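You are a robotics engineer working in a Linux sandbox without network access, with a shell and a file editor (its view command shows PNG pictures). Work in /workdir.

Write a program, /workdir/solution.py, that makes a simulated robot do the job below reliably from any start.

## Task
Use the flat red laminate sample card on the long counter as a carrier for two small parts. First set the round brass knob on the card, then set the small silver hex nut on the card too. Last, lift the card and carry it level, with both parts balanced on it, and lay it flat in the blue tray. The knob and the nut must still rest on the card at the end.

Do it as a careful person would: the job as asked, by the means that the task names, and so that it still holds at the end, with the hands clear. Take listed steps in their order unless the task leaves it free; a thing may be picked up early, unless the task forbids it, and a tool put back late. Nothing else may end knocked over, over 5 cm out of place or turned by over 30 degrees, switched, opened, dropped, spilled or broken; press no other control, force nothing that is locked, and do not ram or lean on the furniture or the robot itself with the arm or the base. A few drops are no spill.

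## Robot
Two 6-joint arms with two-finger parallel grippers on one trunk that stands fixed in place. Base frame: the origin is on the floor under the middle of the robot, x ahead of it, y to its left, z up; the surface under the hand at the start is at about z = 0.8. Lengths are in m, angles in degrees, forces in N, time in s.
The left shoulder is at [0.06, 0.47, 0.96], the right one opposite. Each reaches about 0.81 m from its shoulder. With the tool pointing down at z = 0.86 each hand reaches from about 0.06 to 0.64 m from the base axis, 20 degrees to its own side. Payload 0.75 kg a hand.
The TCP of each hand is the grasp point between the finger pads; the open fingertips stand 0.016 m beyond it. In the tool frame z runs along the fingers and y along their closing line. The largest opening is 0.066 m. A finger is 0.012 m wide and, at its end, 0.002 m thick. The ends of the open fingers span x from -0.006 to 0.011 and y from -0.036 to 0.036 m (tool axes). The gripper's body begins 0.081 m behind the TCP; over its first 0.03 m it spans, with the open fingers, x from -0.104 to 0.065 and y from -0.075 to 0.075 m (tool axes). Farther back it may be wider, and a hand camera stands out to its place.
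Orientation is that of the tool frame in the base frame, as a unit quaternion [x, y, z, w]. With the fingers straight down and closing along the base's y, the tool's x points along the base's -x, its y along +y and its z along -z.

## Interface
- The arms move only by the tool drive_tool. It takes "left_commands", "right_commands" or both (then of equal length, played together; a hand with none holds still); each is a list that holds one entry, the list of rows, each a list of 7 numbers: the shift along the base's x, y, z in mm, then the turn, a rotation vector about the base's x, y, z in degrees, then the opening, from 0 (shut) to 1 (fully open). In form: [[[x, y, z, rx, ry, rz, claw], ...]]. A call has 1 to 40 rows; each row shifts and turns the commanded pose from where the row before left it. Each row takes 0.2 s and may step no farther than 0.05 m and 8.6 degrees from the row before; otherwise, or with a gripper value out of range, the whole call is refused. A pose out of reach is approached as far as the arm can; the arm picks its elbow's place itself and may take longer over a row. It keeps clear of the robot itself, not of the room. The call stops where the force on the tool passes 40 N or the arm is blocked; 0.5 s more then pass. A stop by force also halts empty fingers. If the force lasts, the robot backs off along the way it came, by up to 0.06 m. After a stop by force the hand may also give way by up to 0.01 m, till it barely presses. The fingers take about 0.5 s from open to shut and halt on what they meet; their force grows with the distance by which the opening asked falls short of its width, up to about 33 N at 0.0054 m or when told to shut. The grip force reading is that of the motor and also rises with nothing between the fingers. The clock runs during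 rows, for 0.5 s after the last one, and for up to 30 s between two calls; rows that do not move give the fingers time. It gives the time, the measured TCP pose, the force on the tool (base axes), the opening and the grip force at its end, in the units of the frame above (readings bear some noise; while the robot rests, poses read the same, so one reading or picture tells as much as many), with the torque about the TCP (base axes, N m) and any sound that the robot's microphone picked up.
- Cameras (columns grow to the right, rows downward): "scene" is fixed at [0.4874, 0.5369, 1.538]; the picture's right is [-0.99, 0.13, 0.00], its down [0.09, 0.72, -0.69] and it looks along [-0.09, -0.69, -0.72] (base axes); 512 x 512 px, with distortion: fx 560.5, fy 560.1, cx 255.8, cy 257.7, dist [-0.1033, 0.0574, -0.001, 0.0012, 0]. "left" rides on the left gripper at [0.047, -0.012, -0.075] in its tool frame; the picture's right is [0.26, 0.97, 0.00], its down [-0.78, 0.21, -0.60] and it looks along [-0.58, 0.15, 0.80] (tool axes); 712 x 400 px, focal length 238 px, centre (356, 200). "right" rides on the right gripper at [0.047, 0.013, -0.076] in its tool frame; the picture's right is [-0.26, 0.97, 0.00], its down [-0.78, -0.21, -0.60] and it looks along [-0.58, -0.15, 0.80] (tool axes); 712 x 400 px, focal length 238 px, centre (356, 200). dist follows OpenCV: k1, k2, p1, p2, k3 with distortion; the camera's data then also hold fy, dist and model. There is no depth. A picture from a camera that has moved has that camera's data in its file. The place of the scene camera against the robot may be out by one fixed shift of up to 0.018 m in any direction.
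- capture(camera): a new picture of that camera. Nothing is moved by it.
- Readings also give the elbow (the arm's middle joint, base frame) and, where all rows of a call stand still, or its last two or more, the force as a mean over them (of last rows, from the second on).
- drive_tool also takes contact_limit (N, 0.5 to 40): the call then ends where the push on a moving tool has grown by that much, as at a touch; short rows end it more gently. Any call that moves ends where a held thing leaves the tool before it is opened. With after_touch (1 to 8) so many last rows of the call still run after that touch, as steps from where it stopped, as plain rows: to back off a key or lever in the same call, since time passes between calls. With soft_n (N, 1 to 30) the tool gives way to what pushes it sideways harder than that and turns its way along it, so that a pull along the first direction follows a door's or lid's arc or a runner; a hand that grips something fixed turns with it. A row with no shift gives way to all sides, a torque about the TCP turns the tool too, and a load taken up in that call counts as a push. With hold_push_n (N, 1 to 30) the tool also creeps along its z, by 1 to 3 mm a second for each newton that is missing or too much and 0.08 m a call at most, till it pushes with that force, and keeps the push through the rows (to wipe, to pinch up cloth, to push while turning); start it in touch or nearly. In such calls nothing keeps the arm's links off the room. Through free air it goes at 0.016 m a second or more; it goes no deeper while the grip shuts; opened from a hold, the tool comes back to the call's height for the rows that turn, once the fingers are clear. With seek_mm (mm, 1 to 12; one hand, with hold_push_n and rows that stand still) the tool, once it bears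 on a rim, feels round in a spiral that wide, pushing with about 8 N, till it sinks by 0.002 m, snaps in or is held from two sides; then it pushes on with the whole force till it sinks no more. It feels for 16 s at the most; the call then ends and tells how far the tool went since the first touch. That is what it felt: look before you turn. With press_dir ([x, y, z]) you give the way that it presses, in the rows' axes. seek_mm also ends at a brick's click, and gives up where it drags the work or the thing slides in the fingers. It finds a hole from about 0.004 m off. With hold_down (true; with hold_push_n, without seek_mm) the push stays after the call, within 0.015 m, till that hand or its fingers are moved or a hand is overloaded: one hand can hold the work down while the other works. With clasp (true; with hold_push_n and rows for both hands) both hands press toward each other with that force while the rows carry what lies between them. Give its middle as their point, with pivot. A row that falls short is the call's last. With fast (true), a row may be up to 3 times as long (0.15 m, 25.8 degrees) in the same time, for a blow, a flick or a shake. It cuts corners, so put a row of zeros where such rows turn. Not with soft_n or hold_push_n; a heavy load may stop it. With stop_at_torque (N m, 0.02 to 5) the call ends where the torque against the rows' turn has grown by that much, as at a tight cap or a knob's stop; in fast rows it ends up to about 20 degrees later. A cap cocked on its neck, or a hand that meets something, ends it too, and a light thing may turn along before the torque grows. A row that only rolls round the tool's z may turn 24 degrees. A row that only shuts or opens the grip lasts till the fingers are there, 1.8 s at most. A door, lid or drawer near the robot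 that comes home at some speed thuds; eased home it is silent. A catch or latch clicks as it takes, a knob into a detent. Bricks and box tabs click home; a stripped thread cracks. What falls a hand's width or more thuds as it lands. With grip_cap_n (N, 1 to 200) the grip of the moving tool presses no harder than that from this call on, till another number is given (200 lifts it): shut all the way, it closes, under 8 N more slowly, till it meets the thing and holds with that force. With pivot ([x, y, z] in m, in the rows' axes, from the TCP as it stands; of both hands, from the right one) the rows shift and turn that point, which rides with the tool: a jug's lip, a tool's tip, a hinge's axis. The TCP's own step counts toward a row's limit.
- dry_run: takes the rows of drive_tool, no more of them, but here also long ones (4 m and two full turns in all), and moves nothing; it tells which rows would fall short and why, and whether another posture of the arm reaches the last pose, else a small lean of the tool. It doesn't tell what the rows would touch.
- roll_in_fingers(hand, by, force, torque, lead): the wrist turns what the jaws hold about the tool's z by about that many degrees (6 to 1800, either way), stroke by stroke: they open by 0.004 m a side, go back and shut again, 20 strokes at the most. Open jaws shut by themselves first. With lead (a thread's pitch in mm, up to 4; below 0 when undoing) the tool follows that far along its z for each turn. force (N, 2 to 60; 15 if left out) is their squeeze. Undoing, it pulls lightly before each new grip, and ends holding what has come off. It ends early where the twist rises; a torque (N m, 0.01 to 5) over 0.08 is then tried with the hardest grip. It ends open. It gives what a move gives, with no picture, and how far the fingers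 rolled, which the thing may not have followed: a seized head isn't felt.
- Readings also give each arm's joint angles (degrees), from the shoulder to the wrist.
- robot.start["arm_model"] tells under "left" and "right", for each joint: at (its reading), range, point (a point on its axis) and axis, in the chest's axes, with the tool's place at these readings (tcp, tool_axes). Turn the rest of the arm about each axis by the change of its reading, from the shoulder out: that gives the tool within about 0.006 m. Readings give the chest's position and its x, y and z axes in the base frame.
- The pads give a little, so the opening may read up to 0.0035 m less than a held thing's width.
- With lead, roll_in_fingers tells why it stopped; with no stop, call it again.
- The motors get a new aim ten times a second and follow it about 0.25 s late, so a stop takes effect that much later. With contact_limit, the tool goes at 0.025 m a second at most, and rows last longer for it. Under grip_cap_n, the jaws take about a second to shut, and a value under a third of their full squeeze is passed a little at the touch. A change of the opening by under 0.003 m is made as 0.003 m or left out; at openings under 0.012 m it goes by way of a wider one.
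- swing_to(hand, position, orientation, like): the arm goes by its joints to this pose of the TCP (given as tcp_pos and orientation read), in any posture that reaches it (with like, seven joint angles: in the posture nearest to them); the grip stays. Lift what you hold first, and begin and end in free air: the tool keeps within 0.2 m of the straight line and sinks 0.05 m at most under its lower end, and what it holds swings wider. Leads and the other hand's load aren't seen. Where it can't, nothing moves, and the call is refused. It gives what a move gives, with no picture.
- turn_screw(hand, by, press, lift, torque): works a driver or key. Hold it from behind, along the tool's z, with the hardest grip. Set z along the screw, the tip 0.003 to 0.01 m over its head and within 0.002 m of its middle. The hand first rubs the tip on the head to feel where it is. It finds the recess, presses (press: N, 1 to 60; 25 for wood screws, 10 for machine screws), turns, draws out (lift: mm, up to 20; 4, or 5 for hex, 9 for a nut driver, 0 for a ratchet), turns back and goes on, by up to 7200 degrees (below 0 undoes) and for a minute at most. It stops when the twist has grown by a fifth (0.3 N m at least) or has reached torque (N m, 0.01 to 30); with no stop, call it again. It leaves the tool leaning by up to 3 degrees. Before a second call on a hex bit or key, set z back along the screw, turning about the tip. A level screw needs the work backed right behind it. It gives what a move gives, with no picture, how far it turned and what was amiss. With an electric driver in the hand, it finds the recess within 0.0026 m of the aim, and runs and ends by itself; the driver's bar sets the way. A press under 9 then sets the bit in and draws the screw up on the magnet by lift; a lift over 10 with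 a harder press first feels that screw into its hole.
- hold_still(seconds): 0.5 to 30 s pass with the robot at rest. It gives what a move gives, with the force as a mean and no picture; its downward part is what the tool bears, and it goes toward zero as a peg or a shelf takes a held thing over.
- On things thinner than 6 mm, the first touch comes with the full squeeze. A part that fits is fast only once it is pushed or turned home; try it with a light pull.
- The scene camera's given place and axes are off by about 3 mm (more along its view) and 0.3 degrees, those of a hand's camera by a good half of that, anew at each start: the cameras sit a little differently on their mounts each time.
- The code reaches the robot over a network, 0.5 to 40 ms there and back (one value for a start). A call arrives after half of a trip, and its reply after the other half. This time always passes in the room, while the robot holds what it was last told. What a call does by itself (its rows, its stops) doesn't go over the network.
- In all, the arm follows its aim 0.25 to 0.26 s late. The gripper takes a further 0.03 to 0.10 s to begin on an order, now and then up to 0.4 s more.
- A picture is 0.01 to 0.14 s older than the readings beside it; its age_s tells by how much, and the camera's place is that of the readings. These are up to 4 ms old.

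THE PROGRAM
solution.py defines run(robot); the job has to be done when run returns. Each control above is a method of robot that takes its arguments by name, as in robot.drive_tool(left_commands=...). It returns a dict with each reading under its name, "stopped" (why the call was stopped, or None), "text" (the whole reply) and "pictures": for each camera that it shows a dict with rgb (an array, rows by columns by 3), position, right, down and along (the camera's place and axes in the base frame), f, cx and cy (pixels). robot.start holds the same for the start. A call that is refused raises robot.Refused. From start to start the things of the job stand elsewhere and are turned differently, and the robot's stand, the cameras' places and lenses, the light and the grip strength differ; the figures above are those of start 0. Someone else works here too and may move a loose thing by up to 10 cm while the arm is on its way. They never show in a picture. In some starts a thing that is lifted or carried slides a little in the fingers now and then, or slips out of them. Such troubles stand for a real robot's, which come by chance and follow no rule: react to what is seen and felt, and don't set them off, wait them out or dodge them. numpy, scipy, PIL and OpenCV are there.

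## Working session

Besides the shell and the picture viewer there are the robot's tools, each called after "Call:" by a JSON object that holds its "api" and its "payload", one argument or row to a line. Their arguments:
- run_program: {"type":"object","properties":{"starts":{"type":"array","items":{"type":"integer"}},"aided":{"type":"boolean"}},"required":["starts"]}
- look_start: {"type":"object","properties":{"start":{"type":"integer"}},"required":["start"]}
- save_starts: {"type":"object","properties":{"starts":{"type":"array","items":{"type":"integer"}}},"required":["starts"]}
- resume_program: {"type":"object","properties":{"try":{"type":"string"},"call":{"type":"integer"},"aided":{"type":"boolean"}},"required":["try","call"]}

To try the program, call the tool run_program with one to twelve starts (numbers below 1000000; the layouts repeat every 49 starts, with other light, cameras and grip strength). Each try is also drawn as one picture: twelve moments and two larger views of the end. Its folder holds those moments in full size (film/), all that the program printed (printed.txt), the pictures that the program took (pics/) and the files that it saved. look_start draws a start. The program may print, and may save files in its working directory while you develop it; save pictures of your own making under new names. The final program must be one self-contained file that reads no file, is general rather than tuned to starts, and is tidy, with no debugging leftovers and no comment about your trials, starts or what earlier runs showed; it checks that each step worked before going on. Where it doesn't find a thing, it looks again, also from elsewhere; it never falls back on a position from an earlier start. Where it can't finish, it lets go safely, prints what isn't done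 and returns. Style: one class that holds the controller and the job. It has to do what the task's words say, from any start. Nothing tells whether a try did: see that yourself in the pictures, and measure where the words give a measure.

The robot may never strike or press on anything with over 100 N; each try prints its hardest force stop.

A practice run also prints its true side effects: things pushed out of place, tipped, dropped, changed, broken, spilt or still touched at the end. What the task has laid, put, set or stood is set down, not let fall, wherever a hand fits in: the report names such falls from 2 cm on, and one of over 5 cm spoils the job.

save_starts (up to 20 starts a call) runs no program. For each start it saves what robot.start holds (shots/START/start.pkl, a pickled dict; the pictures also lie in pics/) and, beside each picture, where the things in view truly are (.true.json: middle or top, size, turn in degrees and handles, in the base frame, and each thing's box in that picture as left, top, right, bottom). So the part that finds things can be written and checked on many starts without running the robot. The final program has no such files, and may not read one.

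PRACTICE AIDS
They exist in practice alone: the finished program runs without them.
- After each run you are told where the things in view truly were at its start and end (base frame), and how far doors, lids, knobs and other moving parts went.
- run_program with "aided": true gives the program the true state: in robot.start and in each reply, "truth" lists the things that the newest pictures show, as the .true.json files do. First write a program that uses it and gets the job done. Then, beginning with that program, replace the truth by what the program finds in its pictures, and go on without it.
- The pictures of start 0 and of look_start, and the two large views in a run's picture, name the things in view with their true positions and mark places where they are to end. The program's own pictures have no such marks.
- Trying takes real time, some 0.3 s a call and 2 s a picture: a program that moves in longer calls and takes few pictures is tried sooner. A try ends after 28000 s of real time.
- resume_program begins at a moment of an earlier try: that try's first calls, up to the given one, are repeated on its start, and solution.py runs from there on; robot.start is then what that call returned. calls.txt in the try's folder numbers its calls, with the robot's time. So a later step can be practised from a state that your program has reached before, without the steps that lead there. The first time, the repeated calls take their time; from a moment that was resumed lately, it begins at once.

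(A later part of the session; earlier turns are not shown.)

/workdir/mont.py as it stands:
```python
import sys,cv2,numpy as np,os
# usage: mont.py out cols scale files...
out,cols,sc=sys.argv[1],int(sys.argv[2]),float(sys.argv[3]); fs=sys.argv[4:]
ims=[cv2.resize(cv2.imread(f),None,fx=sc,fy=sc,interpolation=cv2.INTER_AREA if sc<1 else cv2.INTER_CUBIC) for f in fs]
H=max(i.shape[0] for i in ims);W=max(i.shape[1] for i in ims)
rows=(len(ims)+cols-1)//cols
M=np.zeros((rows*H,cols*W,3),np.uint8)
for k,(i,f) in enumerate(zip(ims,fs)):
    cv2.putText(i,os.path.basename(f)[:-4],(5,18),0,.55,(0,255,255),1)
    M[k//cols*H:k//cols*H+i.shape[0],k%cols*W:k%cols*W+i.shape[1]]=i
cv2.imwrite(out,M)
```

Call:
{"api": "run_program", "payload": {
  "starts": [200,201,202,203,204,205,206,207,208,209,210,211]
}}

```text
start 200: the program ran to its end; ended at 164 s after 124 calls; force stops 0; side effects: none; picture: runs/026_start200/film.png
truly, at the start (base frame, m): cabinet knob middle [0.316, 0.08, 0.813], turned 88.0 degrees; laminate sample middle [0.305, -0.011, 0.803], turned 35.0 degrees; hex nut middle [0.481, 0.005, 0.803], turned -132.0 degrees; parts tray middle [0.529, -0.315, 0.82], turned -86.0 degrees; disc sander switch middle [0.376, 0.38, 0.871], slid to -0.0 (shut 0.0, open 0.012); disc sander middle [0.373, 0.386, 0.856], turned -58.0 degrees
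truly, at the end (base frame, m): cabinet knob middle [0.538, -0.313, 0.823], turned 82.0 degrees; laminate sample middle [0.525, -0.319, 0.807], turned 30.0 degrees; hex nut middle [0.502, -0.33, 0.813], turned -156.0 degrees; parts tray middle [0.529, -0.315, 0.82], turned -86.0 degrees; disc sander switch middle [0.376, 0.38, 0.871], slid to -0.0 (shut 0.0, open 0.012); disc sander middle [0.373, 0.386, 0.856], turned -58.0 degrees
truly, parts that move: disc sander switch slides from 0 (shut) to 12 (open) mm: -0 at the start, -0 to -0 on the way, -0 at the end
Done: the card lies in the tray with the knob and the nut on it.

start 201: the program ran to its end; ended at 180 s after 137 calls; force stops 0; side effects: none; picture: runs/026_start201/film.png
truly, at the start (base frame, m): cabinet knob middle [0.413, 0.159, 0.813], turned -29.0 degrees; laminate sample middle [0.434, -0.029, 0.803], turned -83.0 degrees; hex nut middle [0.512, -0.007, 0.803], turned -62.0 degrees; parts tray middle [0.475, -0.322, 0.82], turned 28.0 degrees; disc sander switch middle [0.426, 0.43, 0.871], slid to -0.0 (shut 0.0, open 0.012); disc sander middle [0.423, 0.436, 0.856], turned -58.0 degrees; masonry bit middle [0.72, 0.099, 0.805], turned -82.0 degrees
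truly, at the end (base frame, m): cabinet knob middle [0.47, -0.326, 0.823], turned -108.0 degrees; laminate sample middle [0.48, -0.312, 0.807], turned -133.0 degrees; hex nut middle [0.496, -0.297, 0.813], turned -126.0 degrees; parts tray middle [0.476, -0.322, 0.82], turned 28.0 degrees; disc sander switch middle [0.426, 0.43, 0.871], slid to -0.0 (shut 0.0, open 0.012); disc sander middle [0.423, 0.436, 0.856], turned -58.0 degrees
truly, parts that move: disc sander switch slides from 0 (shut) to 12 (open) mm: -0 at the start, -0 to -0 on the way, -0 at the end
Done: the card lies in the tray with the knob and the nut on it.

start 202: the program ran to its end; ended at 166 s after 123 calls; force stops 0; side effects: none; picture: runs/026_start202/film.png
truly, at the start (base frame, m): cabinet knob middle [0.372, 0.05, 0.813], turned -158.0 degrees; laminate sample middle [0.329, -0.091, 0.803], turned 157.0 degrees; hex nut middle [0.555, -0.076, 0.803], turned -81.0 degrees; parts tray middle [0.489, -0.341, 0.82], turned 78.0 degrees; disc sander switch middle [0.376, 0.33, 0.871], slid to -0.0 (shut 0.0, open 0.012); disc sander middle [0.373, 0.336, 0.856], turned -58.0 degrees; masonry bit middle [0.67, -0.001, 0.805], turned -82.0 degrees
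truly, at the end (base frame, m): cabinet knob middle [0.48, -0.348, 0.823], turned -146.0 degrees; laminate sample middle [0.494, -0.346, 0.807], turned -179.0 degrees; hex nut middle [0.521, -0.346, 0.813], turned -111.0 degrees; parts tray middle [0.49, -0.341, 0.82], turned 78.0 degrees; disc sander switch middle [0.376, 0.33, 0.871], slid to -0.0 (shut 0.0, open 0.012); disc sander middle [0.373, 0.336, 0.856], turned -58.0 degrees
truly, parts that move: disc sander switch slides from 0 (shut) to 12 (open) mm: -0 at the start, -0 to -0 on the way, -0 at the end
Done: the card lies in the tray with the knob and the nut on it.

start 203: the program ran to its end; ended at 172 s after 127 calls; force stops 0; side effects: none; picture: runs/026_start203/film.png
truly, at the start (base frame, m): cabinet knob middle [0.429, 0.014, 0.813], turned 69.0 degrees; laminate sample middle [0.345, -0.01, 0.803], turned -126.0 degrees; hex nut middle [0.472, -0.168, 0.803], turned 40.0 degrees; parts tray middle [0.517, -0.368, 0.82], turned -67.0 degrees; disc sander switch middle [0.376, 0.33, 0.871], slid to -0.0 (shut 0.0, open 0.012); disc sander middle [0.373, 0.336, 0.856], turned -58.0 degrees; masonry bit middle [0.67, -0.001, 0.805], turned -82.0 degrees
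truly, at the end (base frame, m): cabinet knob middle [0.511, -0.378, 0.823], turned 34.0 degrees; laminate sample middle [0.524, -0.367, 0.807], turned -148.0 degrees; hex nut middle [0.545, -0.354, 0.813], turned 26.0 degrees; parts tray middle [0.517, -0.368, 0.82], turned -67.0 degrees; disc sander switch middle [0.376, 0.33, 0.871], slid to -0.0 (shut 0.0, open 0.012); disc sander middle [0.373, 0.336, 0.856], turned -58.0 degrees
truly, parts that move: disc sander switch slides from 0 (shut) to 12 (open) mm: -0 at the start, -0 to -0 on the way, -0 at the end
Done: the card lies in the tray with the knob and the nut on it.

start 204: the program ran to its end; ended at 171 s after 130 calls; force stops 0; side effects: none; picture: runs/026_start204/film.png
truly, at the start (base frame, m): cabinet knob middle [0.456, 0.087, 0.813], turned 51.0 degrees; laminate sample middle [0.361, -0.022, 0.803], turned 26.0 degrees; hex nut middle [0.562, -0.069, 0.803], turned -157.0 degrees; parts tray middle [0.479, -0.254, 0.82], turned -130.0 degrees; disc sander switch middle [0.376, 0.38, 0.871], slid to -0.0 (shut 0.0, open 0.012); disc sander middle [0.373, 0.386, 0.856], turned -58.0 degrees
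truly, at the end (base frame, m): cabinet knob middle [0.494, -0.252, 0.823], turned 45.0 degrees; laminate sample middle [0.477, -0.256, 0.807], turned 29.0 degrees; hex nut middle [0.457, -0.268, 0.813], turned -148.0 degrees; parts tray middle [0.48, -0.253, 0.82], turned -130.0 degrees; disc sander switch middle [0.376, 0.38, 0.871], slid to -0.0 (shut 0.0, open 0.012); disc sander middle [0.373, 0.386, 0.856], turned -58.0 degrees
truly, parts that move: disc sander switch slides from 0 (shut) to 12 (open) mm: -0 at the start, -0 to -0 on the way, -0 at the end
Done: the card lies in the tray with the knob and the nut on it.

start 205: the program ran to its end; ended at 199 s after 152 calls; force stops 0; side effects: none; picture: runs/026_start205/film.png
truly, at the start (base frame, m): cabinet knob middle [0.435, -0.011, 0.813], turned -95.0 degrees; laminate sample middle [0.551, 0.032, 0.803], turned -125.0 degrees; hex nut middle [0.57, -0.057, 0.803], turned 166.0 degrees; parts tray middle [0.494, -0.312, 0.82], turned 94.0 degrees; disc sander switch middle [0.376, 0.38, 0.871], slid to -0.0 (shut 0.0, open 0.012); disc sander middle [0.373, 0.386, 0.856], turned -58.0 degrees; masonry bit middle [0.67, 0.049, 0.805], turned -82.0 degrees
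truly, at the end (base frame, m): cabinet knob middle [0.492, -0.307, 0.823], turned -133.0 degrees; laminate sample middle [0.507, -0.307, 0.807], turned -180.0 degrees; hex nut middle [0.532, -0.309, 0.813], turned 135.0 degrees; parts tray middle [0.496, -0.312, 0.82], turned 94.0 degrees; disc sander switch middle [0.376, 0.38, 0.871], slid to -0.0 (shut 0.0, open 0.012); disc sander middle [0.373, 0.386, 0.856], turned -58.0 degrees
truly, parts that move: disc sander switch slides from 0 (shut) to 12 (open) mm: -0 at the start, -0 to -0 on the way, -0 at the end
Done: the card lies in the tray with the knob and the nut on it.

start 206: the program ran to its end; ended at 662 s after 447 calls; force stops 0; side effects: nut tipped; picture: runs/026_start206/film.png
truly, at the start (base frame, m): cabinet knob middle [0.347, 0.023, 0.813], turned 54.0 degrees; laminate sample middle [0.334, -0.079, 0.803], turned 28.0 degrees; hex nut middle [0.546, 0.003, 0.803], turned -76.0 degrees; parts tray middle [0.514, -0.244, 0.82], turned 74.0 degrees; disc sander switch middle [0.376, 0.43, 0.871], slid to -0.0 (shut 0.0, open 0.012); disc sander middle [0.373, 0.436, 0.856], turned -58.0 degrees
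truly, at the end (base frame, m): cabinet knob middle [0.42, -0.152, 0.819], turned 52.0 degrees; laminate sample middle [0.407, -0.165, 0.803], turned 45.0 degrees; hex nut middle [0.39, -0.179, 0.809], turned -72.0 degrees; parts tray middle [0.514, -0.244, 0.82], turned 74.0 degrees; disc sander switch middle [0.376, 0.43, 0.871], slid to -0.0 (shut 0.0, open 0.012); disc sander middle [0.373, 0.436, 0.856], turned -58.0 degrees
truly, parts that move: disc sander switch slides from 0 (shut) to 12 (open) mm: -0 at the start, -0 to -0 on the way, -0 at the end
Looking again: the card slipped out of the fingers.
Looking again: the card slipped out of the fingers.
Looking again: something holds the right hand up.
Looking again: something holds the right hand up.
Looking again: no arm can move the card.
Looking again: something holds the right hand up.
Looking again: something holds the right hand up.
Looking again: no arm can move the card.
Looking again: something holds the right hand up.
Looking again: no arm can move the card.
Looking again: something holds the right hand up.
Looking again: no arm can move the card.
Looking again: something holds the right hand up.
Looking again: no arm can move the card.
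Looking again: something holds the right hand up.
Looking again: no arm can move the card.
Looking again: something holds the right hand up.
Looking again: something holds the right hand up.
Not done: the loaded card is not seen lying in the tray.

start 207: the program ran to its end; ended at 181 s after 137 calls; force stops 0; side effects: none; picture: runs/026_start207/film.png
truly, at the start (base frame, m): cabinet knob middle [0.421, 0.01, 0.813], turned -18.0 degrees; laminate sample middle [0.434, -0.106, 0.803], turned 69.0 degrees; hex nut middle [0.611, -0.037, 0.803], turned -114.0 degrees; parts tray middle [0.482, -0.327, 0.82], turned 104.0 degrees; disc sander switch middle [0.426, 0.33, 0.871], slid to -0.0 (shut 0.0, open 0.012); disc sander middle [0.423, 0.336, 0.856], turned -58.0 degrees; masonry bit middle [0.72, -0.001, 0.805], turned -82.0 degrees
truly, at the end (base frame, m): cabinet knob middle [0.488, -0.324, 0.823], turned -46.0 degrees; laminate sample middle [0.475, -0.337, 0.807], turned 46.0 degrees; hex nut middle [0.455, -0.355, 0.813], turned -142.0 degrees; parts tray middle [0.482, -0.326, 0.82], turned 104.0 degrees; disc sander switch middle [0.426, 0.33, 0.871], slid to -0.0 (shut 0.0, open 0.012); disc sander middle [0.423, 0.336, 0.856], turned -58.0 degrees
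truly, parts that move: disc sander switch slides from 0 (shut) to 12 (open) mm: -0 at the start, -0 to -0 on the way, -0 at the end
Looking again: the knob is not where it was.
Done: the card lies in the tray with the knob and the nut on it.

start 208: the program ran to its end; ended at 270 s after 171 calls; force stops 0; side effects: none; picture: runs/026_start208/film.png
truly, at the start (base frame, m): cabinet knob middle [0.57, 0.058, 0.813], turned 101.0 degrees; laminate sample middle [0.37, 0.033, 0.803], turned -156.0 degrees; hex nut middle [0.635, -0.058, 0.803], turned 21.0 degrees; parts tray middle [0.464, -0.229, 0.82], turned -12.0 degrees; disc sander switch middle [0.426, 0.38, 0.871], slid to -0.0 (shut 0.0, open 0.012); disc sander middle [0.423, 0.386, 0.856], turned -58.0 degrees
truly, at the end (base frame, m): cabinet knob middle [0.46, -0.24, 0.823], turned 125.0 degrees; laminate sample middle [0.471, -0.226, 0.807], turned -135.0 degrees; hex nut middle [0.489, -0.207, 0.813], turned -10.0 degrees; parts tray middle [0.465, -0.228, 0.82], turned -12.0 degrees; disc sander switch middle [0.426, 0.38, 0.871], slid to -0.0 (shut 0.0, open 0.012); disc sander middle [0.423, 0.386, 0.856], turned -58.0 degrees
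truly, parts that move: disc sander switch slides from 0 (shut) to 12 (open) mm: -0 at the start, -0 to -0 on the way, -0 at the end
Looking again: the nut is not where it was.
Looking again: the nut is not where it was.
Done: the card lies in the tray with the knob and the nut on it.

start 209: the program ran to its end; ended at 237 s after 174 calls; force stops 0; side effects: none; picture: runs/026_start209/film.png
truly, at the start (base frame, m): cabinet knob middle [0.47, 0.129, 0.813], turned 126.0 degrees; laminate sample middle [0.397, -0.03, 0.803], turned 74.0 degrees; hex nut middle [0.571, -0.074, 0.803], turned -71.0 degrees; parts tray middle [0.591, -0.295, 0.82], turned 62.0 degrees; chalk line reel middle [0.373, 0.645, 0.813], turned -80.0 degrees; disc sander switch middle [0.426, 0.38, 0.871], slid to -0.0 (shut 0.0, open 0.012); disc sander middle [0.423, 0.386, 0.856], turned -58.0 degrees
truly, at the end (base frame, m): cabinet knob middle [0.603, -0.301, 0.823], turned 53.0 degrees; laminate sample middle [0.584, -0.3, 0.807], turned 31.0 degrees; hex nut middle [0.562, -0.315, 0.813], turned -88.0 degrees; parts tray middle [0.592, -0.295, 0.82], turned 62.0 degrees; disc sander switch middle [0.426, 0.38, 0.871], slid to -0.0 (shut 0.0, open 0.012); disc sander middle [0.423, 0.386, 0.856], turned -58.0 degrees
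truly, parts that move: disc sander switch slides from 0 (shut) to 12 (open) mm: -0 at the start, -0 to -0 on the way, -0 at the end
Looking again: the card slipped out of the fingers.
Done: the card lies in the tray with the knob and the nut on it.

start 210: the program ran to its end; ended at 434 s after 317 calls; force stops 0; side effects: none; picture: runs/026_start210/film.png
truly, at the start (base frame, m): cabinet knob middle [0.393, 0.081, 0.813], turned 63.0 degrees; laminate sample middle [0.361, -0.018, 0.803], turned -169.0 degrees; hex nut middle [0.586, 0.017, 0.803], turned -98.0 degrees; parts tray middle [0.537, -0.266, 0.82], turned -127.0 degrees; disc sander switch middle [0.376, 0.38, 0.871], slid to -0.0 (shut 0.0, open 0.012); disc sander middle [0.373, 0.386, 0.856], turned -58.0 degrees; masonry bit middle [0.67, 0.049, 0.805], turned -82.0 degrees
truly, at the end (base frame, m): cabinet knob middle [0.562, -0.274, 0.817], turned 42.0 degrees; laminate sample middle [0.513, -0.223, 0.827], turned 171.0 degrees; hex nut middle [0.574, -0.238, 0.807], turned -156.0 degrees; parts tray middle [0.533, -0.264, 0.82], turned -127.0 degrees; disc sander switch middle [0.376, 0.38, 0.871], slid to -0.0 (shut 0.0, open 0.012); disc sander middle [0.373, 0.386, 0.856], turned -58.0 degrees
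truly, parts that move: disc sander switch slides from 0 (shut) to 12 (open) mm: -0 at the start, -0 to -0 on the way, -0 at the end
Looking again: the card slipped out of the fingers.
Looking again: the card slipped out of the fingers.
Looking again: the card is not where it was.
Looking again: the card does not bear what it should.
Looking again: the card does not bear what it should.
Looking again: the card does not bear what it should.
Looking again: the card does not bear what it should.
Not done: the loaded card is not seen lying in the tray.

start 211: the program ran to its end; ended at 240 s after 169 calls; force stops 0; side effects: none; picture: runs/026_start211/film.png
truly, at the start (base frame, m): cabinet knob middle [0.339, 0.133, 0.813], turned -140.0 degrees; laminate sample middle [0.508, 0.011, 0.803], turned -7.0 degrees; hex nut middle [0.472, 0.099, 0.803], turned -153.0 degrees; parts tray middle [0.545, -0.259, 0.82], turned 133.0 degrees; disc sander switch middle [0.376, 0.43, 0.871], slid to -0.0 (shut 0.0, open 0.012); disc sander middle [0.373, 0.436, 0.856], turned -58.0 degrees; masonry bit middle [0.67, 0.099, 0.805], turned -82.0 degrees
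truly, at the end (base frame, m): cabinet knob middle [0.525, -0.198, 0.823], turned -135.0 degrees; laminate sample middle [0.503, -0.2, 0.807], turned 28.0 degrees; hex nut middle [0.485, -0.213, 0.813], turned -124.0 degrees; parts tray middle [0.545, -0.259, 0.82], turned 133.0 degrees; disc sander switch middle [0.376, 0.43, 0.871], slid to -0.0 (shut 0.0, open 0.012); disc sander middle [0.373, 0.436, 0.856], turned -58.0 degrees
truly, parts that move: disc sander switch slides from 0 (shut) to 12 (open) mm: -0 at the start, -0 to -0 on the way, -0 at the end
Looking again: the card slipped out of the fingers.
Done: the card lies in the tray with the knob and the nut on it.
```

```bash
cd /workdir && cmp sol.py solution.py; ls runs/026_start206/pics/*.png | xargs -n1 basename | tr '\n' ' '; echo; ls runs/026_start210/pics/*.png | xargs -n1 basename | tr '\n' ' '; echo; grep -n -i "left the tool\|stop" runs/026_start206/calls.txt runs/026_start210/calls.txt runs/026_start211/calls.txt runs/026_start209/calls.txt | cut -c1-220 | head -20; head -3 runs/026_start206/calls.txt | cut -c1-200
```

```text
000_left.png 000_right.png 000_scene.png 004_scene.png 007_right.png 009_scene.png 011_left.png 016_right.png 022_right.png 025_right.png 039_right.png 044_right.png 064_left.png 070_left.png 072_left.png 084_left.png 089_left.png 107_right.png 109_scene.png 113_right.png 116_right.png 126_right.png 128_scene.png 138_scene.png 142_right.png 146_right.png 148_scene.png 151_right.png 153_right.png 164_right.png 166_scene.png 176_scene.png 180_right.png 185_right.png 190_right.png 192_right.png 205_right.png 210_right.png 228_right.png 232_right.png 234_right.png 243_right.png 248_right.png 262_right.png 264_scene.png 269_scene.png 273_right.png 276_right.png 278_scene.png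 281_right.png 284_right.png 286_scene.png 291_scene.png 294_right.png 297_right.png 299_scene.png 302_right.png 305_scene.png 308_right.png 311_right.png 313_scene.png 318_scene.png 321_right.png 324_right.png 326_scene.png 329_right.png 332_right.png 334_scene.png 339_scene.png 342_right.png 345_right.png 347_scene.png 350_right.png 353_scene.png 356_right.png 359_right.png 361_scene.png 366_scene.png 369_right.png 372_right.png 374_scene.png 377_right.png 380_scene.png 383_right.png 386_right.png 388_scene.png 393_scene.png 396_right.png 399_right.png 401_scene.png 404_right.png 407_scene.png 410_right.png 413_right.png 415_scene.png 420_scene.png 423_right.png 426_right.png 428_scene.png 431_right.png 434_scene.png 437_right.png 440_right.png 442_scene.png 447_scene.png 450_right.png 453_right.png 455_scene.png 458_right.png 461_scene.png 464_right.png 467_right.png 469_scene.png 472_right.png 476_scene.png 
000_left.png 000_right.png 000_scene.png 004_scene.png 007_right.png 009_scene.png 011_left.png 016_left.png 022_left.png 025_left.png 039_left.png 044_left.png 064_left.png 070_left.png 072_left.png 084_left.png 089_left.png 106_right.png 108_scene.png 111_right.png 113_right.png 123_right.png 126_scene.png 136_scene.png 140_right.png 143_right.png 146_right.png 148_right.png 160_right.png 165_right.png 180_right.png 184_right.png 186_right.png 197_right.png 201_right.png 215_right.png 218_scene.png 222_right.png 224_right.png 226_right.png 237_right.png 248_right.png 250_scene.png 260_scene.png 264_right.png 266_right.png 269_right.png 271_right.png 275_right.png 277_right.png 282_right.png 286_right.png 290_right.png 295_right.png 297_right.png 300_scene.png 303_right.png 307_right.png 309_right.png 311_right.png 315_scene.png 318_right.png 320_right.png 322_right.png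 324_right.png 327_scene.png 330_right.png 334_right.png 336_right.png 338_right.png 341_scene.png 344_right.png 348_right.png 350_right.png 352_right.png 
1 3.0 s drive_tool
2 6.0 s drive_tool
3 6.0 s capture
```

View /workdir/runs/026_start206/film.png

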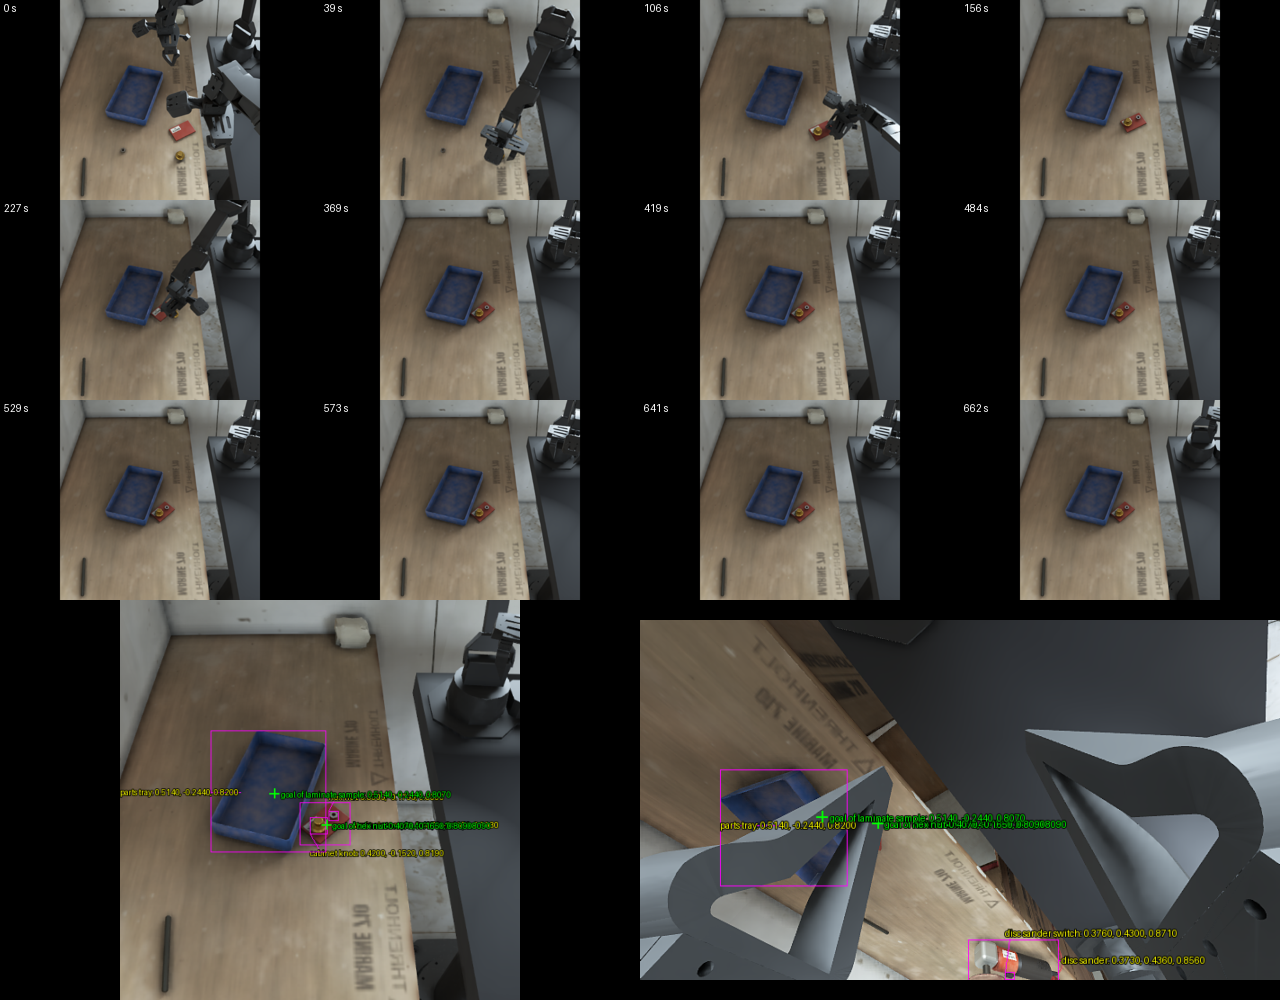

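View /workdir/runs/026_start210/film.png

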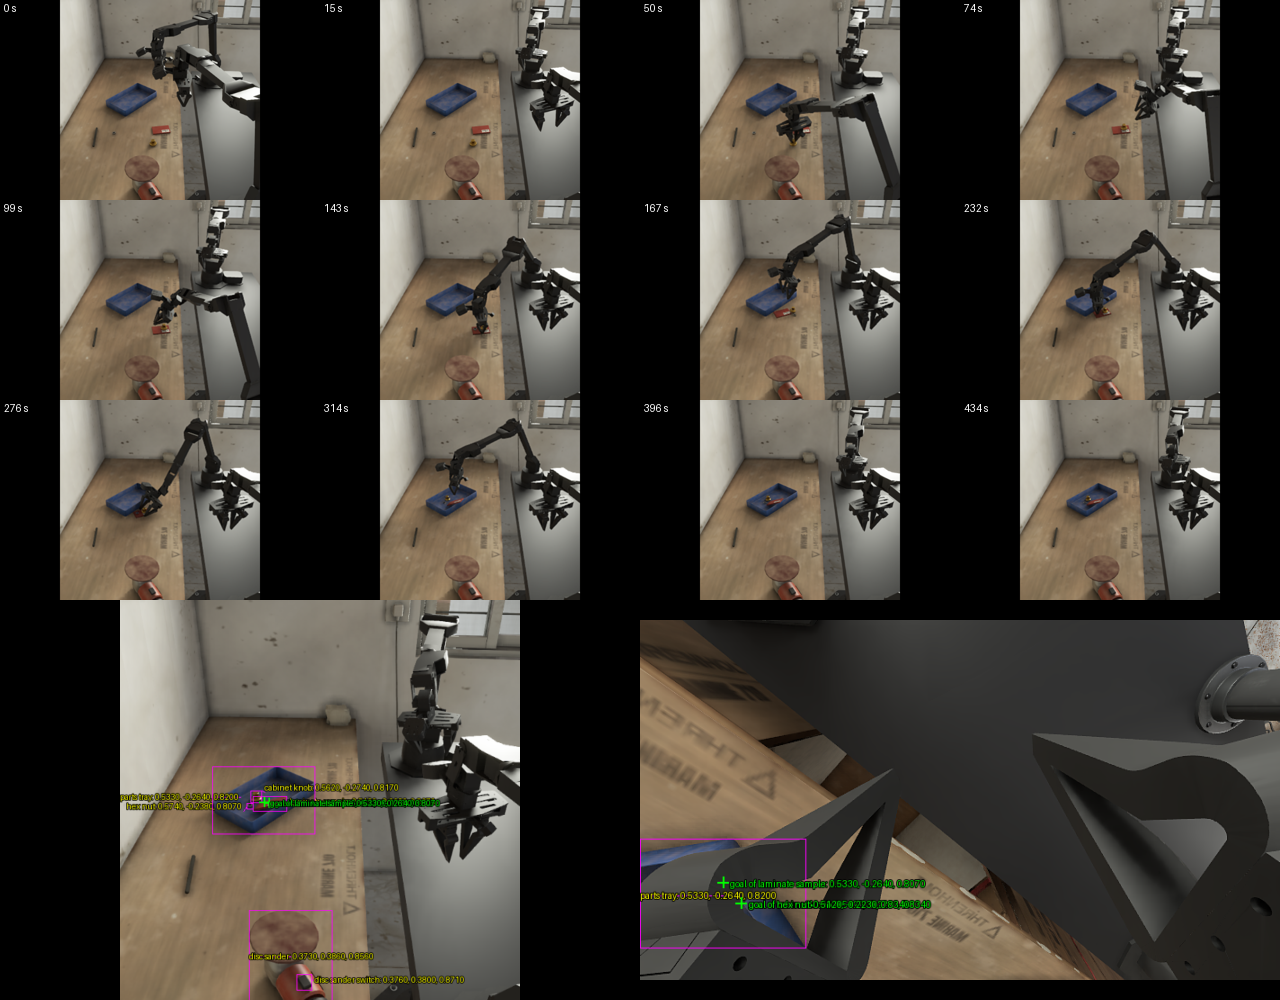

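```bash
cd /workdir && for d in runs/0*; do f=$d/printed.txt; [ -f $f ] || continue; n=$(grep -o "the [a-z]* slipped" $f | awk '{print $2}' | tr '\n' ' '); [ -n "$n" ] && echo "$(basename $d): $n -> $(grep -c '^.*Done: the card' $f)"; done; ls -d runs/0* | wc -l; ls -d runs/0* | cut -c6-8 | uniq -c | tr '\n' ' '
```

```text
008_start10: card  -> 0
012_start19: card card  -> 0
013_start19: card  -> 0
013_start24: knob  -> 1
014_start59: card  -> 1
014_start87: card  -> 0
016_start37: card card card  -> 1
016_start38: card  -> 1
016_start48: card  -> 1
020_start100: card  -> 0
020_start108: nut  -> 1
020_start110: card card  -> 1
021_start112: card card  -> 0
022_start108: card  -> 1
022_start110: card card card  -> 0
023_start124: nut card  -> 0
023_start125: card  -> 1
023_start131: card card  -> 1
023_start135: card  -> 1
025_start138: card  -> 0
025_start144: card  -> 1
026_start206: card card  -> 0
026_start209: card  -> 1
026_start210: card card  -> 0
026_start211: card  -> 1
173
      1 004       4 005      12 006       1 007      12 008       1 009       1 010       1 011       3 012      12 013      12 014       5 015      12 016      12 017       8 018       6 019      12 020      12 021       7 022      12 023       3 024      12 025      12 026 
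```

```bash
cd /workdir && python mont.py m.jpg 3 0.62 runs/026_start206/pics/{142,180,228,273,276,281}_right.png runs/026_start210/pics/{140,143,264,266,269,282}_right.png
```

```text
(no output)
```

View /workdir/m.jpg

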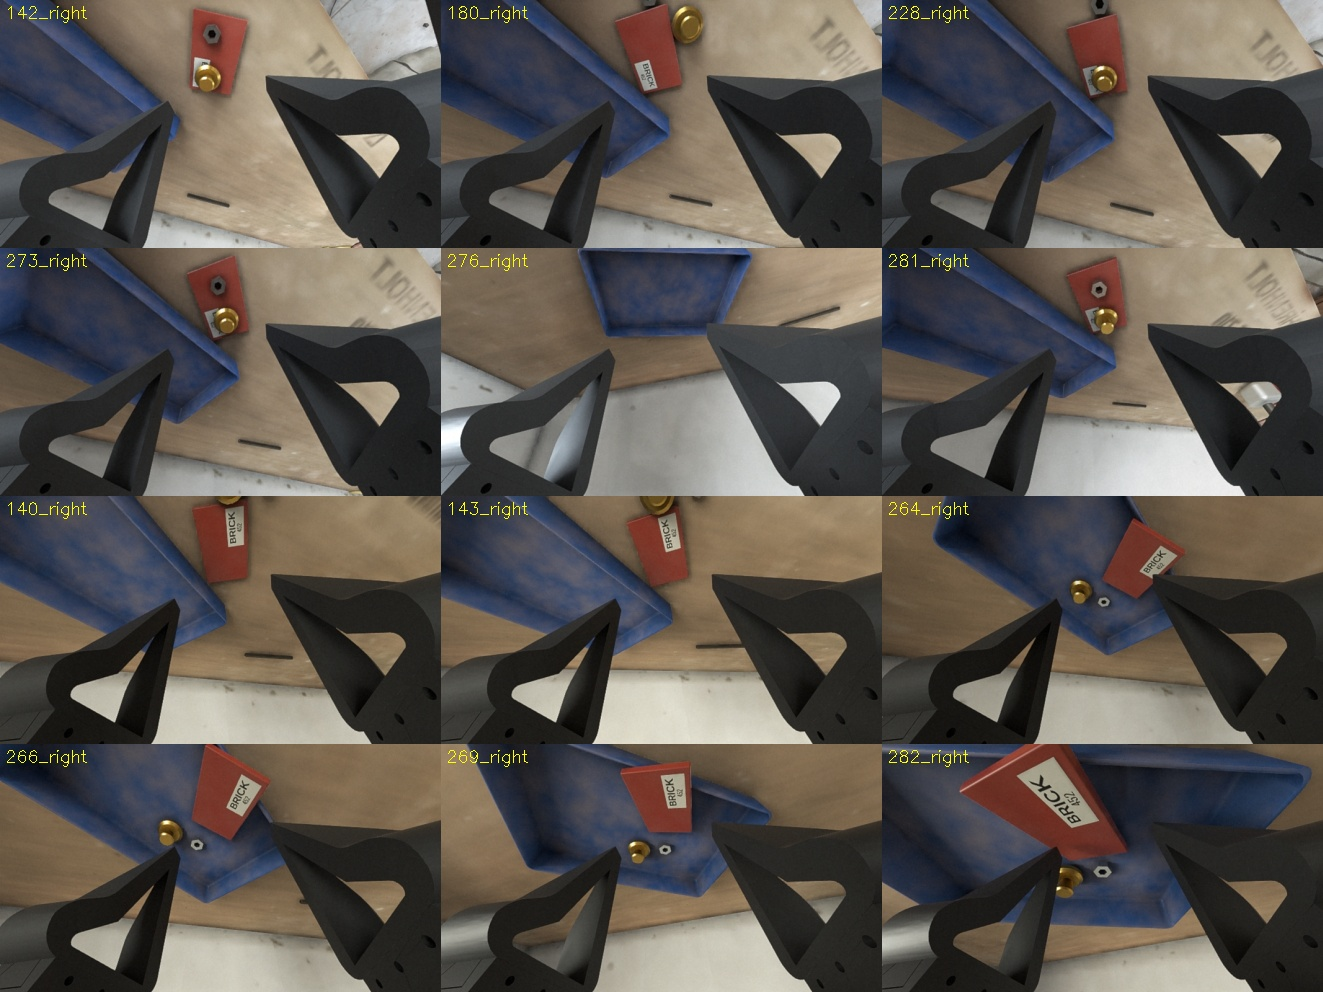

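```bash
cd /workdir && cat slides.py falls.py | head -70; timeout 500 python falls.py 'runs/02[235]_*' 2>&1 | cut -c1-200 | head -50
```

```text
import re,glob,sys,numpy as np
for f in sorted(glob.glob(sys.argv[1])):
    out=[];cur=None
    for l in open(f):
        if 'GRIP' in l: cur=[]; out.append(cur)
        m=re.match(r'\s+(\d+) t\d+ \w (go) \[(.*?)\]\[(.*?)\] e\[(.*?)\].* (card|knob|nut)\[(.*?)\]y(-?\d+)t(\d+)',l)
        if m and cur is not None:
            g=lambda i:np.array(m.group(i).split(),float)
            if not cur: cur.append(m.group(6)+'@'+m.group(1))
            cur.append('%d/%s'%(round(g(7)[2]-g(3)[2]-g(5)[2]),m.group(9)))
    print(f.split('/')[1],' | '.join(' '.join(c) for c in out if c))
import pickle,sys,glob,numpy as np
N={'c':'laminate sample','k':'cabinet knob','n':'hex nut'}
for d in sorted(sum([glob.glob(a) for a in sys.argv[1:]],[])):
    try: s,l=pickle.load(open(d+'/log.pkl','rb'))
    except Exception: continue
    T={};held=None;mv=None
    for k,n,a,r in l:
        if k=='move': mv=r; continue
        if k not in('drive','cap'): continue
        old=dict(T)
        for t in r.get('truth') or []: T[t['name']]=t
        if k!='drive': continue
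        h='left' if 'left_commands' in a else 'right'; c=a[h+'_commands'][0][-1][6]*66; w=r[h+'_width']*1000
        if (abs(c-46)<.01 or abs(c-47)<.01) and w>50: held=dict(T); tilt=np.degrees(mv['pose'][4]); hd=mv['pose'][3]; f=r[h+'_finger_force']; continue
        if held and w<50:
            def loc(S,key):
                y=np.radians(S[N['c']]['yaw']); v=(np.array(S[N[key]]['centre'])-S[N['c']]['centre'])*1000
                return np.array([np.cos(y)*v[0]+np.sin(y)*v[1],-np.sin(y)*v[0]+np.cos(y)*v[1]])
            if np.abs(loc(held,'k')).max()<35:
                sg=np.sign(loc(held,'n')[0]); y=np.radians(held[N['c']]['yaw']); toward=sg*np.cos(hd-y)
                mvd=np.linalg.norm(np.subtract(T[N['c']]['centre'],held[N['c']]['centre'])[:2])*1000
                print('%-8s f%2.0f tilt%3.0f moved%4.0f'%(d[5:].replace('start',''),f,tilt*np.sign(toward),mvd),*['%s (%3.0f,%3.0f) d(%3.0f,%3.0f) t%3d'%(key,*(sg*loc(held,key)),*(sg*(loc(T,key)-loc(held,key))),T[N[key]]['tilt']) for key in 'kn'],'card t',T[N['c']]['tilt'],'z',T[N['c']]['centre'][2],sep='  ')
        held=None
022_108  f12 tilt -0 moved  42  k (-18, -3) d( -1, -2) t  0  n ( 25,  2) d( -1, -3) t  0  card t  0  z  0.803
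022_110  f12 tilt 15 moved  47  k (-19, -0) d( -0, -7) t  0  n ( 26, -0) d( 37,-10) t  0  card t  0  z  0.803
022_110  f16 tilt  5 moved  50  k (-19, -9) d( -0,  0) t  0  n ( 24, -2) d(  3,  1) t  0  card t  0  z  0.803
022_110  f13 tilt  0 moved   5  k (-19, -8) d( -4, -5) t  0  n ( 28, -0) d(  2, -2) t  0  card t  0  z  0.803
023_124  f16 tilt-15 moved  36  k (-17,  1) d( 33, -0) t114  n ( 27, -1) d(  8, 23) t 90  card t  0  z  0.803
023_125  f14 tilt  0 moved 212  k (-15, -1) d( 79,-14) t  0  n ( 28, -0) d( 61, 22) t  0  card t  0  z  0.807
023_135  f12 tilt -5 moved 210  k (-17,  3) d(  5, -4) t  0  n ( 24,  0) d( -1,  8) t  0  card t  0  z  0.807
025_138  f14 tilt-20 moved 120  k (-19, -5) d(  1,  8) t  0  n ( 23, -0) d(  0,  2) t  0  card t  0  z  0.843
025_144  f14 tilt -0 moved  20  k (-15,  3) d(  7,  4) t  0  n ( 25,  3) d(  0, -1) t  0  card t  0  z  0.803
```

```bash
cd /workdir && python slides.py 'runs/02[235]_*/trace.txt' | sed 's/knob@[^|]*|//g; s/nut@[^|]*|//g' | cut -c1-170; python slides.py 'runs/025_*/trace.txt' | sed 's/card@[^|]*//g' | cut -c1-170
```

```text
022_start100   card@118 1/0 -1/2 -1/2 -3/1
022_start108   card@122 3/0 -49/0 | card@156 2/1 1/1 1/1 1/1
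022_start110   card@108 4/0 -47/0 |  card@174 2/0 -50/0 | card@207 -42/0
022_start112   card@129 2/0 -1/0 0/0 0/0
022_start117   card@113 3/1 3/1 3/1 2/1
022_start121 card@33 2/1 2/1 2/1 2/0 |   card@141 -1/0 -1/0 -1/0 -2/0
022_start123 card@29 3/1 3/0 3/0 3/0 |   card@150 4/1 0/4 0/4 0/4
023_start124    card@147 1/0 -52/0
023_start125   card@105 3/1 -49/0 | card@147 3/1 2/1 2/1 2/1 |   card@255 1/0 3/0 3/0 3/0
023_start126   card@108 3/1 1/0 2/0 2/0
023_start127   card@106 3/1 1/2 1/2 1/2
023_start128   card@104 2/0 1/0 1/0 1/0
023_start129   card@109 4/0 4/0 4/0 4/0
023_start130   card@105 3/0 1/1 0/1 0/1
023_start131 card@27 2/0 -22/0 | card@53 2/1 -49/0 | card@79 3/0 4/0 5/0 4/0 |   card@194 2/1 0/0 0/0 0/0
023_start132   card@108 3/0 4/0 4/0 4/0
023_start133  card@63 2/1 1/2 1/2 1/1 |  card@135 3/1 2/0 2/0 3/0
023_start134   card@116 3/0 2/0 1/0 2/0
023_start135 card@27 1/0 -2/7 -2/8 -2/6 |   card@137 1/1 -46/0
025_start136   card@129 1/0 2/1 2/1 2/1
025_start137   card@108 3/0 3/1 3/0 4/1
025_start138   card@110 2/0 -13/0
025_start139 card@37 1/0 1/0 1/0 2/1 |   card@144 0/0 1/1 1/0 1/0
025_start140   card@180 0/0 0/0 0/0 0/0
025_start141   card@119 1/0 1/0 0/0 0/0
025_start142   card@102 2/0 3/0 2/0 3/0
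025_start143   card@106 4/1 3/0 4/0 4/0
025_start144   card@106 2/1 -11/0 | card@140 2/1 2/1 1/1 2/1
025_start145   card@107 3/0 4/0 4/0 4/0
025_start146 card@27 -2/1 0/1 0/0 0/1 |   card@134 2/0 2/0 2/0 2/0
025_start151   card@104 2/0 3/0 4/0 3/0
025_start136 knob@47 3/0 3/1 2/1 3/1 | nut@84 3/1 3/0 1/0 0/0 | 
025_start137 knob@34 0/0 0/0 -1/0 -1/0 | nut@71 3/0 4/0 4/0 3/0 | 
025_start138 knob@39 0/1 10/1 2/1 2/1 | nut@75 2/1 4/1 1/2 1/2 | 
025_start139 | knob@74 1/0 0/1 1/1 1/1 | nut@109 4/0 3/0 3/0 2/1 | 
025_start140 knob@108 2/1 1/0 1/0 2/1 | nut@144 3/1 1/1 0/1 0/1 | 
025_start141 knob@34 5/0 6/1 3/1 3/1 | nut@83 4/1 4/1 3/2 4/2 | 
025_start142 knob@31 -1/0 -1/0 -1/1 0/1 | nut@67 4/0 3/1 2/1 3/1 | 
025_start143 knob@34 2/1 4/1 1/2 0/2 | nut@70 3/1 3/1 3/1 3/1 | 
025_start144 knob@36 1/0 3/4 2/5 2/4 | nut@72 2/0 2/0 0/0 0/1 | | 
025_start145 knob@34 3/0 2/0 1/1 1/1 | nut@72 4/0 1/1 3/1 3/1 | 
025_start146 | knob@63 0/1 3/2 0/1 -1/1 | nut@99 4/0 4/0 3/1 3/1 | 
025_start151 knob@32 2/0 2/1 1/1 1/1 | nut@68 3/0 4/0 3/0 3/0 | 
```

```bash
cd /workdir && for d in 005 006 007 008 009 010 011 012 013 014 015 016 017 018 019 020 021 022 023; do f=$(ls -d runs/${d}_* | head -1)/solution.py; echo "$d ($(ls -d runs/${d}_* | wc -l)): $(grep -n -i "squeeze=\|grip_cap\|SQUEEZE =\|CARD_GRIP\|CARD_SQ" $f | grep -v "def \|FULL_SQUEEZE, grip_h\|shape.squeeze" | head -3 | tr -s ' ' | cut -c1-110 | tr '\n' '|')"; done; grep -l -i "buckl" runs/*/printed.txt | head; cat inj.py | head -30
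```

```text
005 (4): 
006 (12): 
007 (1): 
008 (12): 
009 (1): 
010 (1): 
011 (1): 10: f([0]*5,grip_cap_n=cap)|13: f([0]*5,grip_cap_n=200)|
012 (3): 
013 (12): 
014 (12): 
015 (5): 
016 (12): 
017 (12): 
018 (8): 1113: if h in s.cap: k['grip_cap_n'] = s.cap.pop(h)|
019 (6): 
020 (12): 23:FULL_OPENING, FULL_SQUEEZE = 0.066, 200|34: opening=FULL_OPENING, shut=0.047, squeeze=15, grip_height=0, widths=(0.05, 0.0562),|270: rows = len(openings) + (3 if squeeze == FULL_SQUEEZE else 6)|
021 (12): 23:FULL_OPENING, FULL_SQUEEZE = 0.066, 200|34: opening=FULL_OPENING, shut=0.047, squeeze=15, grip_height=0, widths=(0.05, 0.0562),|270: rows = len(openings) + (3 if squeeze == FULL_SQUEEZE else 6)|
022 (7): 23:FULL_OPENING, FULL_SQUEEZE = 0.066, 200|34: opening=FULL_OPENING, shut=0.047, squeeze=15, grip_height=0, widths=(0.05, 0.0562),|270: rows = len(openings) + (3 if squeeze == FULL_SQUEEZE else 6)|
023 (12): 23:FULL_OPENING, FULL_SQUEEZE = 0.066, 200|35: opening=FULL_OPENING, shut=0.047, squeeze=15, grip_height=0, widths=(0.05, 0.0562),|271: rows = len(openings) + (3 if squeeze == FULL_SQUEEZE else 6)|


ROUNDS = 9
class Inject(Dev):
    """Lets the loaded card go at a chosen distance from the tray's rim, to practise recoveries."""
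    k = 0
    def send(s, arm, steps, openings=()):
        if not (arm.held == 'card' and len(s.load('card')) == 2 and len(steps) > 8 and not len(openings) and s.k < 2):
            return super().send(arm, steps, openings)
        steps = np.array(steps); here = s.hand_pose(arm)[:2]
        way = here + np.cumsum(steps[:, :2], 0) / 1000; d = s.inset(s.things['tray'], way) * 1000
        seed = int(abs(s.robot.start['left_tcp_pos'][0]) * 1e5 + abs(s.robot.start['right_tcp_pos'][1]) * 1e4) + s.k
        want = np.random.default_rng(seed).uniform(*[(-60, 0), (-15, 50)][s.k])
        if d[-1] < 0 or d[0] > want: return super().send(arm, steps, openings)
        i = int(np.argmax(d >= want)) if d.max() >= want else len(d) - 2
        i = max(i, 1); s.k += 1; rest = steps[i + 2:]
        turn = np.eye(3)
        for r in rest: turn = Rotation.from_rotvec(r[3:], degrees=True).as_matrix() @ turn
        arm.command = (arm.command[0] - rest[:, :3].sum(0) / 1000, turn.T @ arm.command[1])
        rows = np.vstack([steps[:i + 2], np.zeros((2, 6))])
        out = super().send(arm, rows, [0.046] * i + [0.058] * 2)
        arm.goal = s.hand_pose(arm); s.look('scene')
        T = s.robot.T; g = lambda k: np.array(T[_N[k]]['centre'])
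        tray = Record(name='tray', xy=g('tray')[:2], yaw=np.radians(T[_N['tray']]['yaw']))
        _print(f"[d{d[i]:.0f}:", *[f"{k[0]} in{s.inset(tray, g(k)[:2])*1000:.0f} z{g(k)[2]*1000-800:.0f} t{T[_N[k]]['tilt']}" for k in ('card', 'knob', 'nut')], end='] ')
        return out
def print(*a): _p(*a); _print(str(a[0]).replace('Looking again: the ', '~')[:34], end=' ')
def run(robot):
    r = _Rec(robot)
    try: Inject(r).work()
```

```bash
cd /workdir && for f in runs/01[5789]_*/printed.txt runs/022_start110/printed.txt runs/014_start87/printed.txt; do if grep -q "\[d\|slipped" $f; then echo "$(echo $f | cut -d/ -f2): $(tr '\n' ' ' < $f | sed 's/T [a-z]* \((stage)\)\?;//g; s/  */ /g; s/Looking again: //g' | cut -c1-330)"; fi; done; tail -n +30 inj.py
```

```text
017_start11:  ~fingers missed the nut. [d-41: c in-54 z3 t0 k in-60 z19 t0 n in-34 z9 t0] ~card slipped out of the fingers. [d2: c in-25 z28 t32 k in-83 z13 t0 n in-122 z8 t90] ~card slipped out of the fingers. ~card does not bear what it should ~card does not bear what it should ~card does not bear what it should ~card does not bear what it
017_start13:  [d-38: c in-73 z3 t0 k in-66 z19 t0 n in-77 z9 t0] ~card slipped out of the fingers. [d24: c in-31 z3 t0 k in-130 z14 t114 n in-75 z3 t180] ~card slipped out of the fingers. something holds the nothing bears the h ~fingers do not get around the kno Not done: the knob is not seen res Not done: the nut is not seen rest Not done: 
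017_start14:  [d-14: c in-47 z3 t0 k in-80 z13 t0 n in-85 z8 t90] ~card slipped out of the fingers. ~nut is nowhere to be seen. ~card does not bear what it should ~card does not bear what it should ~card does not bear what it should ~nut is nowhere to be seen. ~card does not bear what it should Not done: the knob is not seen res Not done: th
017_start16:  [d-31: c in-50 z3 t0 k in-26 z19 t0 n in-59 z9 t0] ~card slipped out of the fingers. [d18: c in-13 z25 t57 k in-67 z14 t114 n in-39 z3 t0] ~card slipped out of the fingers. ~fingers do not get around the kno ~fingers do not get around the kno ~fingers do not get around the kno ~card is not where it was. Not done: the knob is no
017_start20:  [d-37: c in-58 z3 t0 k in-58 z19 t0 n in-53 z9 t0] ~card slipped out of the fingers. [d42: c in32 z7 t180 k in77 z20 t90 n in67 z12 t90] ~card slipped out of the fingers. ~nut is nowhere to be seen. ~nut is nowhere to be seen. ~nut is nowhere to be seen. Not done: the knob is not seen res Not done: the nut is not seen rest Not 
017_start22:  [d-19: c in-43 z3 t0 k in-84 z13 t0 n in-79 z6 t24] ~card slipped out of the fingers. ~fingers do not get around the nut ~fingers do not get around the car ~fingers do not get around the car ~card is not where it was. Not done: the loaded card is not s 
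017_start26:  [d-48: c in-74 z3 t0 k in-70 z19 t0 n in-36 z8 t90] ~card slipped out of the fingers. ~nut is nowhere to be seen. ~nut is nowhere to be seen. ~nut is nowhere to be seen. Not done: the knob is not seen res Not done: the nut is not seen rest Not done: the loaded card is not s 
017_start3:  [d-29: c in-134 z3 t0 k in-135 z19 t0 n in-130 z9 t0] ~card slipped out of the fingers. [d44: c in42 z7 t0 k in58 z17 t180 n in64 z7 t180] ~card slipped out of the fingers. ~fingers do not get around the kno ~fingers do not get around the kno Not done: the knob is not seen res Not done: the nut is not seen rest Not done: the lo
017_start4:  [d3: c in-16 z23 t51 k in-79 z14 t114 n in-51 z3 t0] ~card slipped out of the fingers. ~card is not where it was. ~card is not where it was. ~card is not where it was. ~fingers do not get around the kno ~card is not where it was. ~knob is not where it was. Not done: the knob is not seen res Not done: the nut is not seen rest No
017_start5:  STOP ~card slipped out of the fingers. STOP [d0: c in-95 z3 t0 k in-73 z19 t0 n in-97 z9 t180] ~card slipped out of the fingers. [d28: c in-27 z3 t0 k in-66 z16 t14 n in-127 z3 t0] ~card slipped out of the fingers. Not done: the loaded card is not s 
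017_start7:  [d-1: c in-29 z3 t0 k in-76 z14 t114 n in-80 z3 t180] ~card slipped out of the fingers. ~card slipped out of the fingers. ~knob is nowhere to be seen. ~knob is nowhere to be seen. ~knob is nowhere to be seen. Not done: the knob is not seen res Not done: the nut is not seen rest Not done: the loaded card is not s 
017_start8:  [d-11: c in-41 z3 t0 k in-28 z19 t0 n in-58 z14 t90] ~card slipped out of the fingers. ~nut is nowhere to be seen. ~nut is nowhere to be seen. ~nut is nowhere to be seen. Not done: the knob is not seen res Not done: the nut is not seen rest Not done: the loaded card is not s 
018_start19:  STOP ~card slipped out of the fingers. Done: the card lies in the tray wi 
018_start38:  ~knob slipped out of the fingers. Done: the card lies in the tray wi 
018_start59:  STOP ~card slipped out of the fingers. ~nut is nowhere to be seen. ~nut is nowhere to be seen. ~nut is nowhere to be seen. Not done: the knob is not seen res Not done: the nut is not seen rest Not done: the loaded card is not s 
019_start38:  STOP ~card slipped out of the fingers. Done: the card lies in the tray wi 
019_start48:  STOP ~card slipped out of the fingers. ~nut is nowhere to be seen. ~nut is nowhere to be seen. ~nut is nowhere to be seen. Not done: the knob is not seen res Not done: the nut is not seen rest Not done: the loaded card is not s 
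022_start110:  STOP 109 stopped in row 6 (right hand): the held thing left the tool; the commanded pose is now the the card slipped out of the fingers. STOP 175 stopped in row 5 (right hand): the held thing left the tool; the commanded pose is now the the card slipped out of the fingers. STOP 207 stopped in row 6 (right hand): the held thing 
014_start87:  the fingers missed the knob. the fingers missed the knob. the fingers missed the knob. the fingers missed the knob. the fingers missed the knob. the fingers missed the knob. STOP 293 stopped in row 9 (right hand): the held thing left the tool; the commanded pose is now the the card slipped out of the fingers. the nut is not to 
    try: Inject(r).work()
    except Exception: _print(traceback.format_exc())
    pickle.dump((r.start, r.log), open('log.pkl', 'wb'))
    open('trace.txt', 'w').write('\n'.join(_T) + '\n')
```

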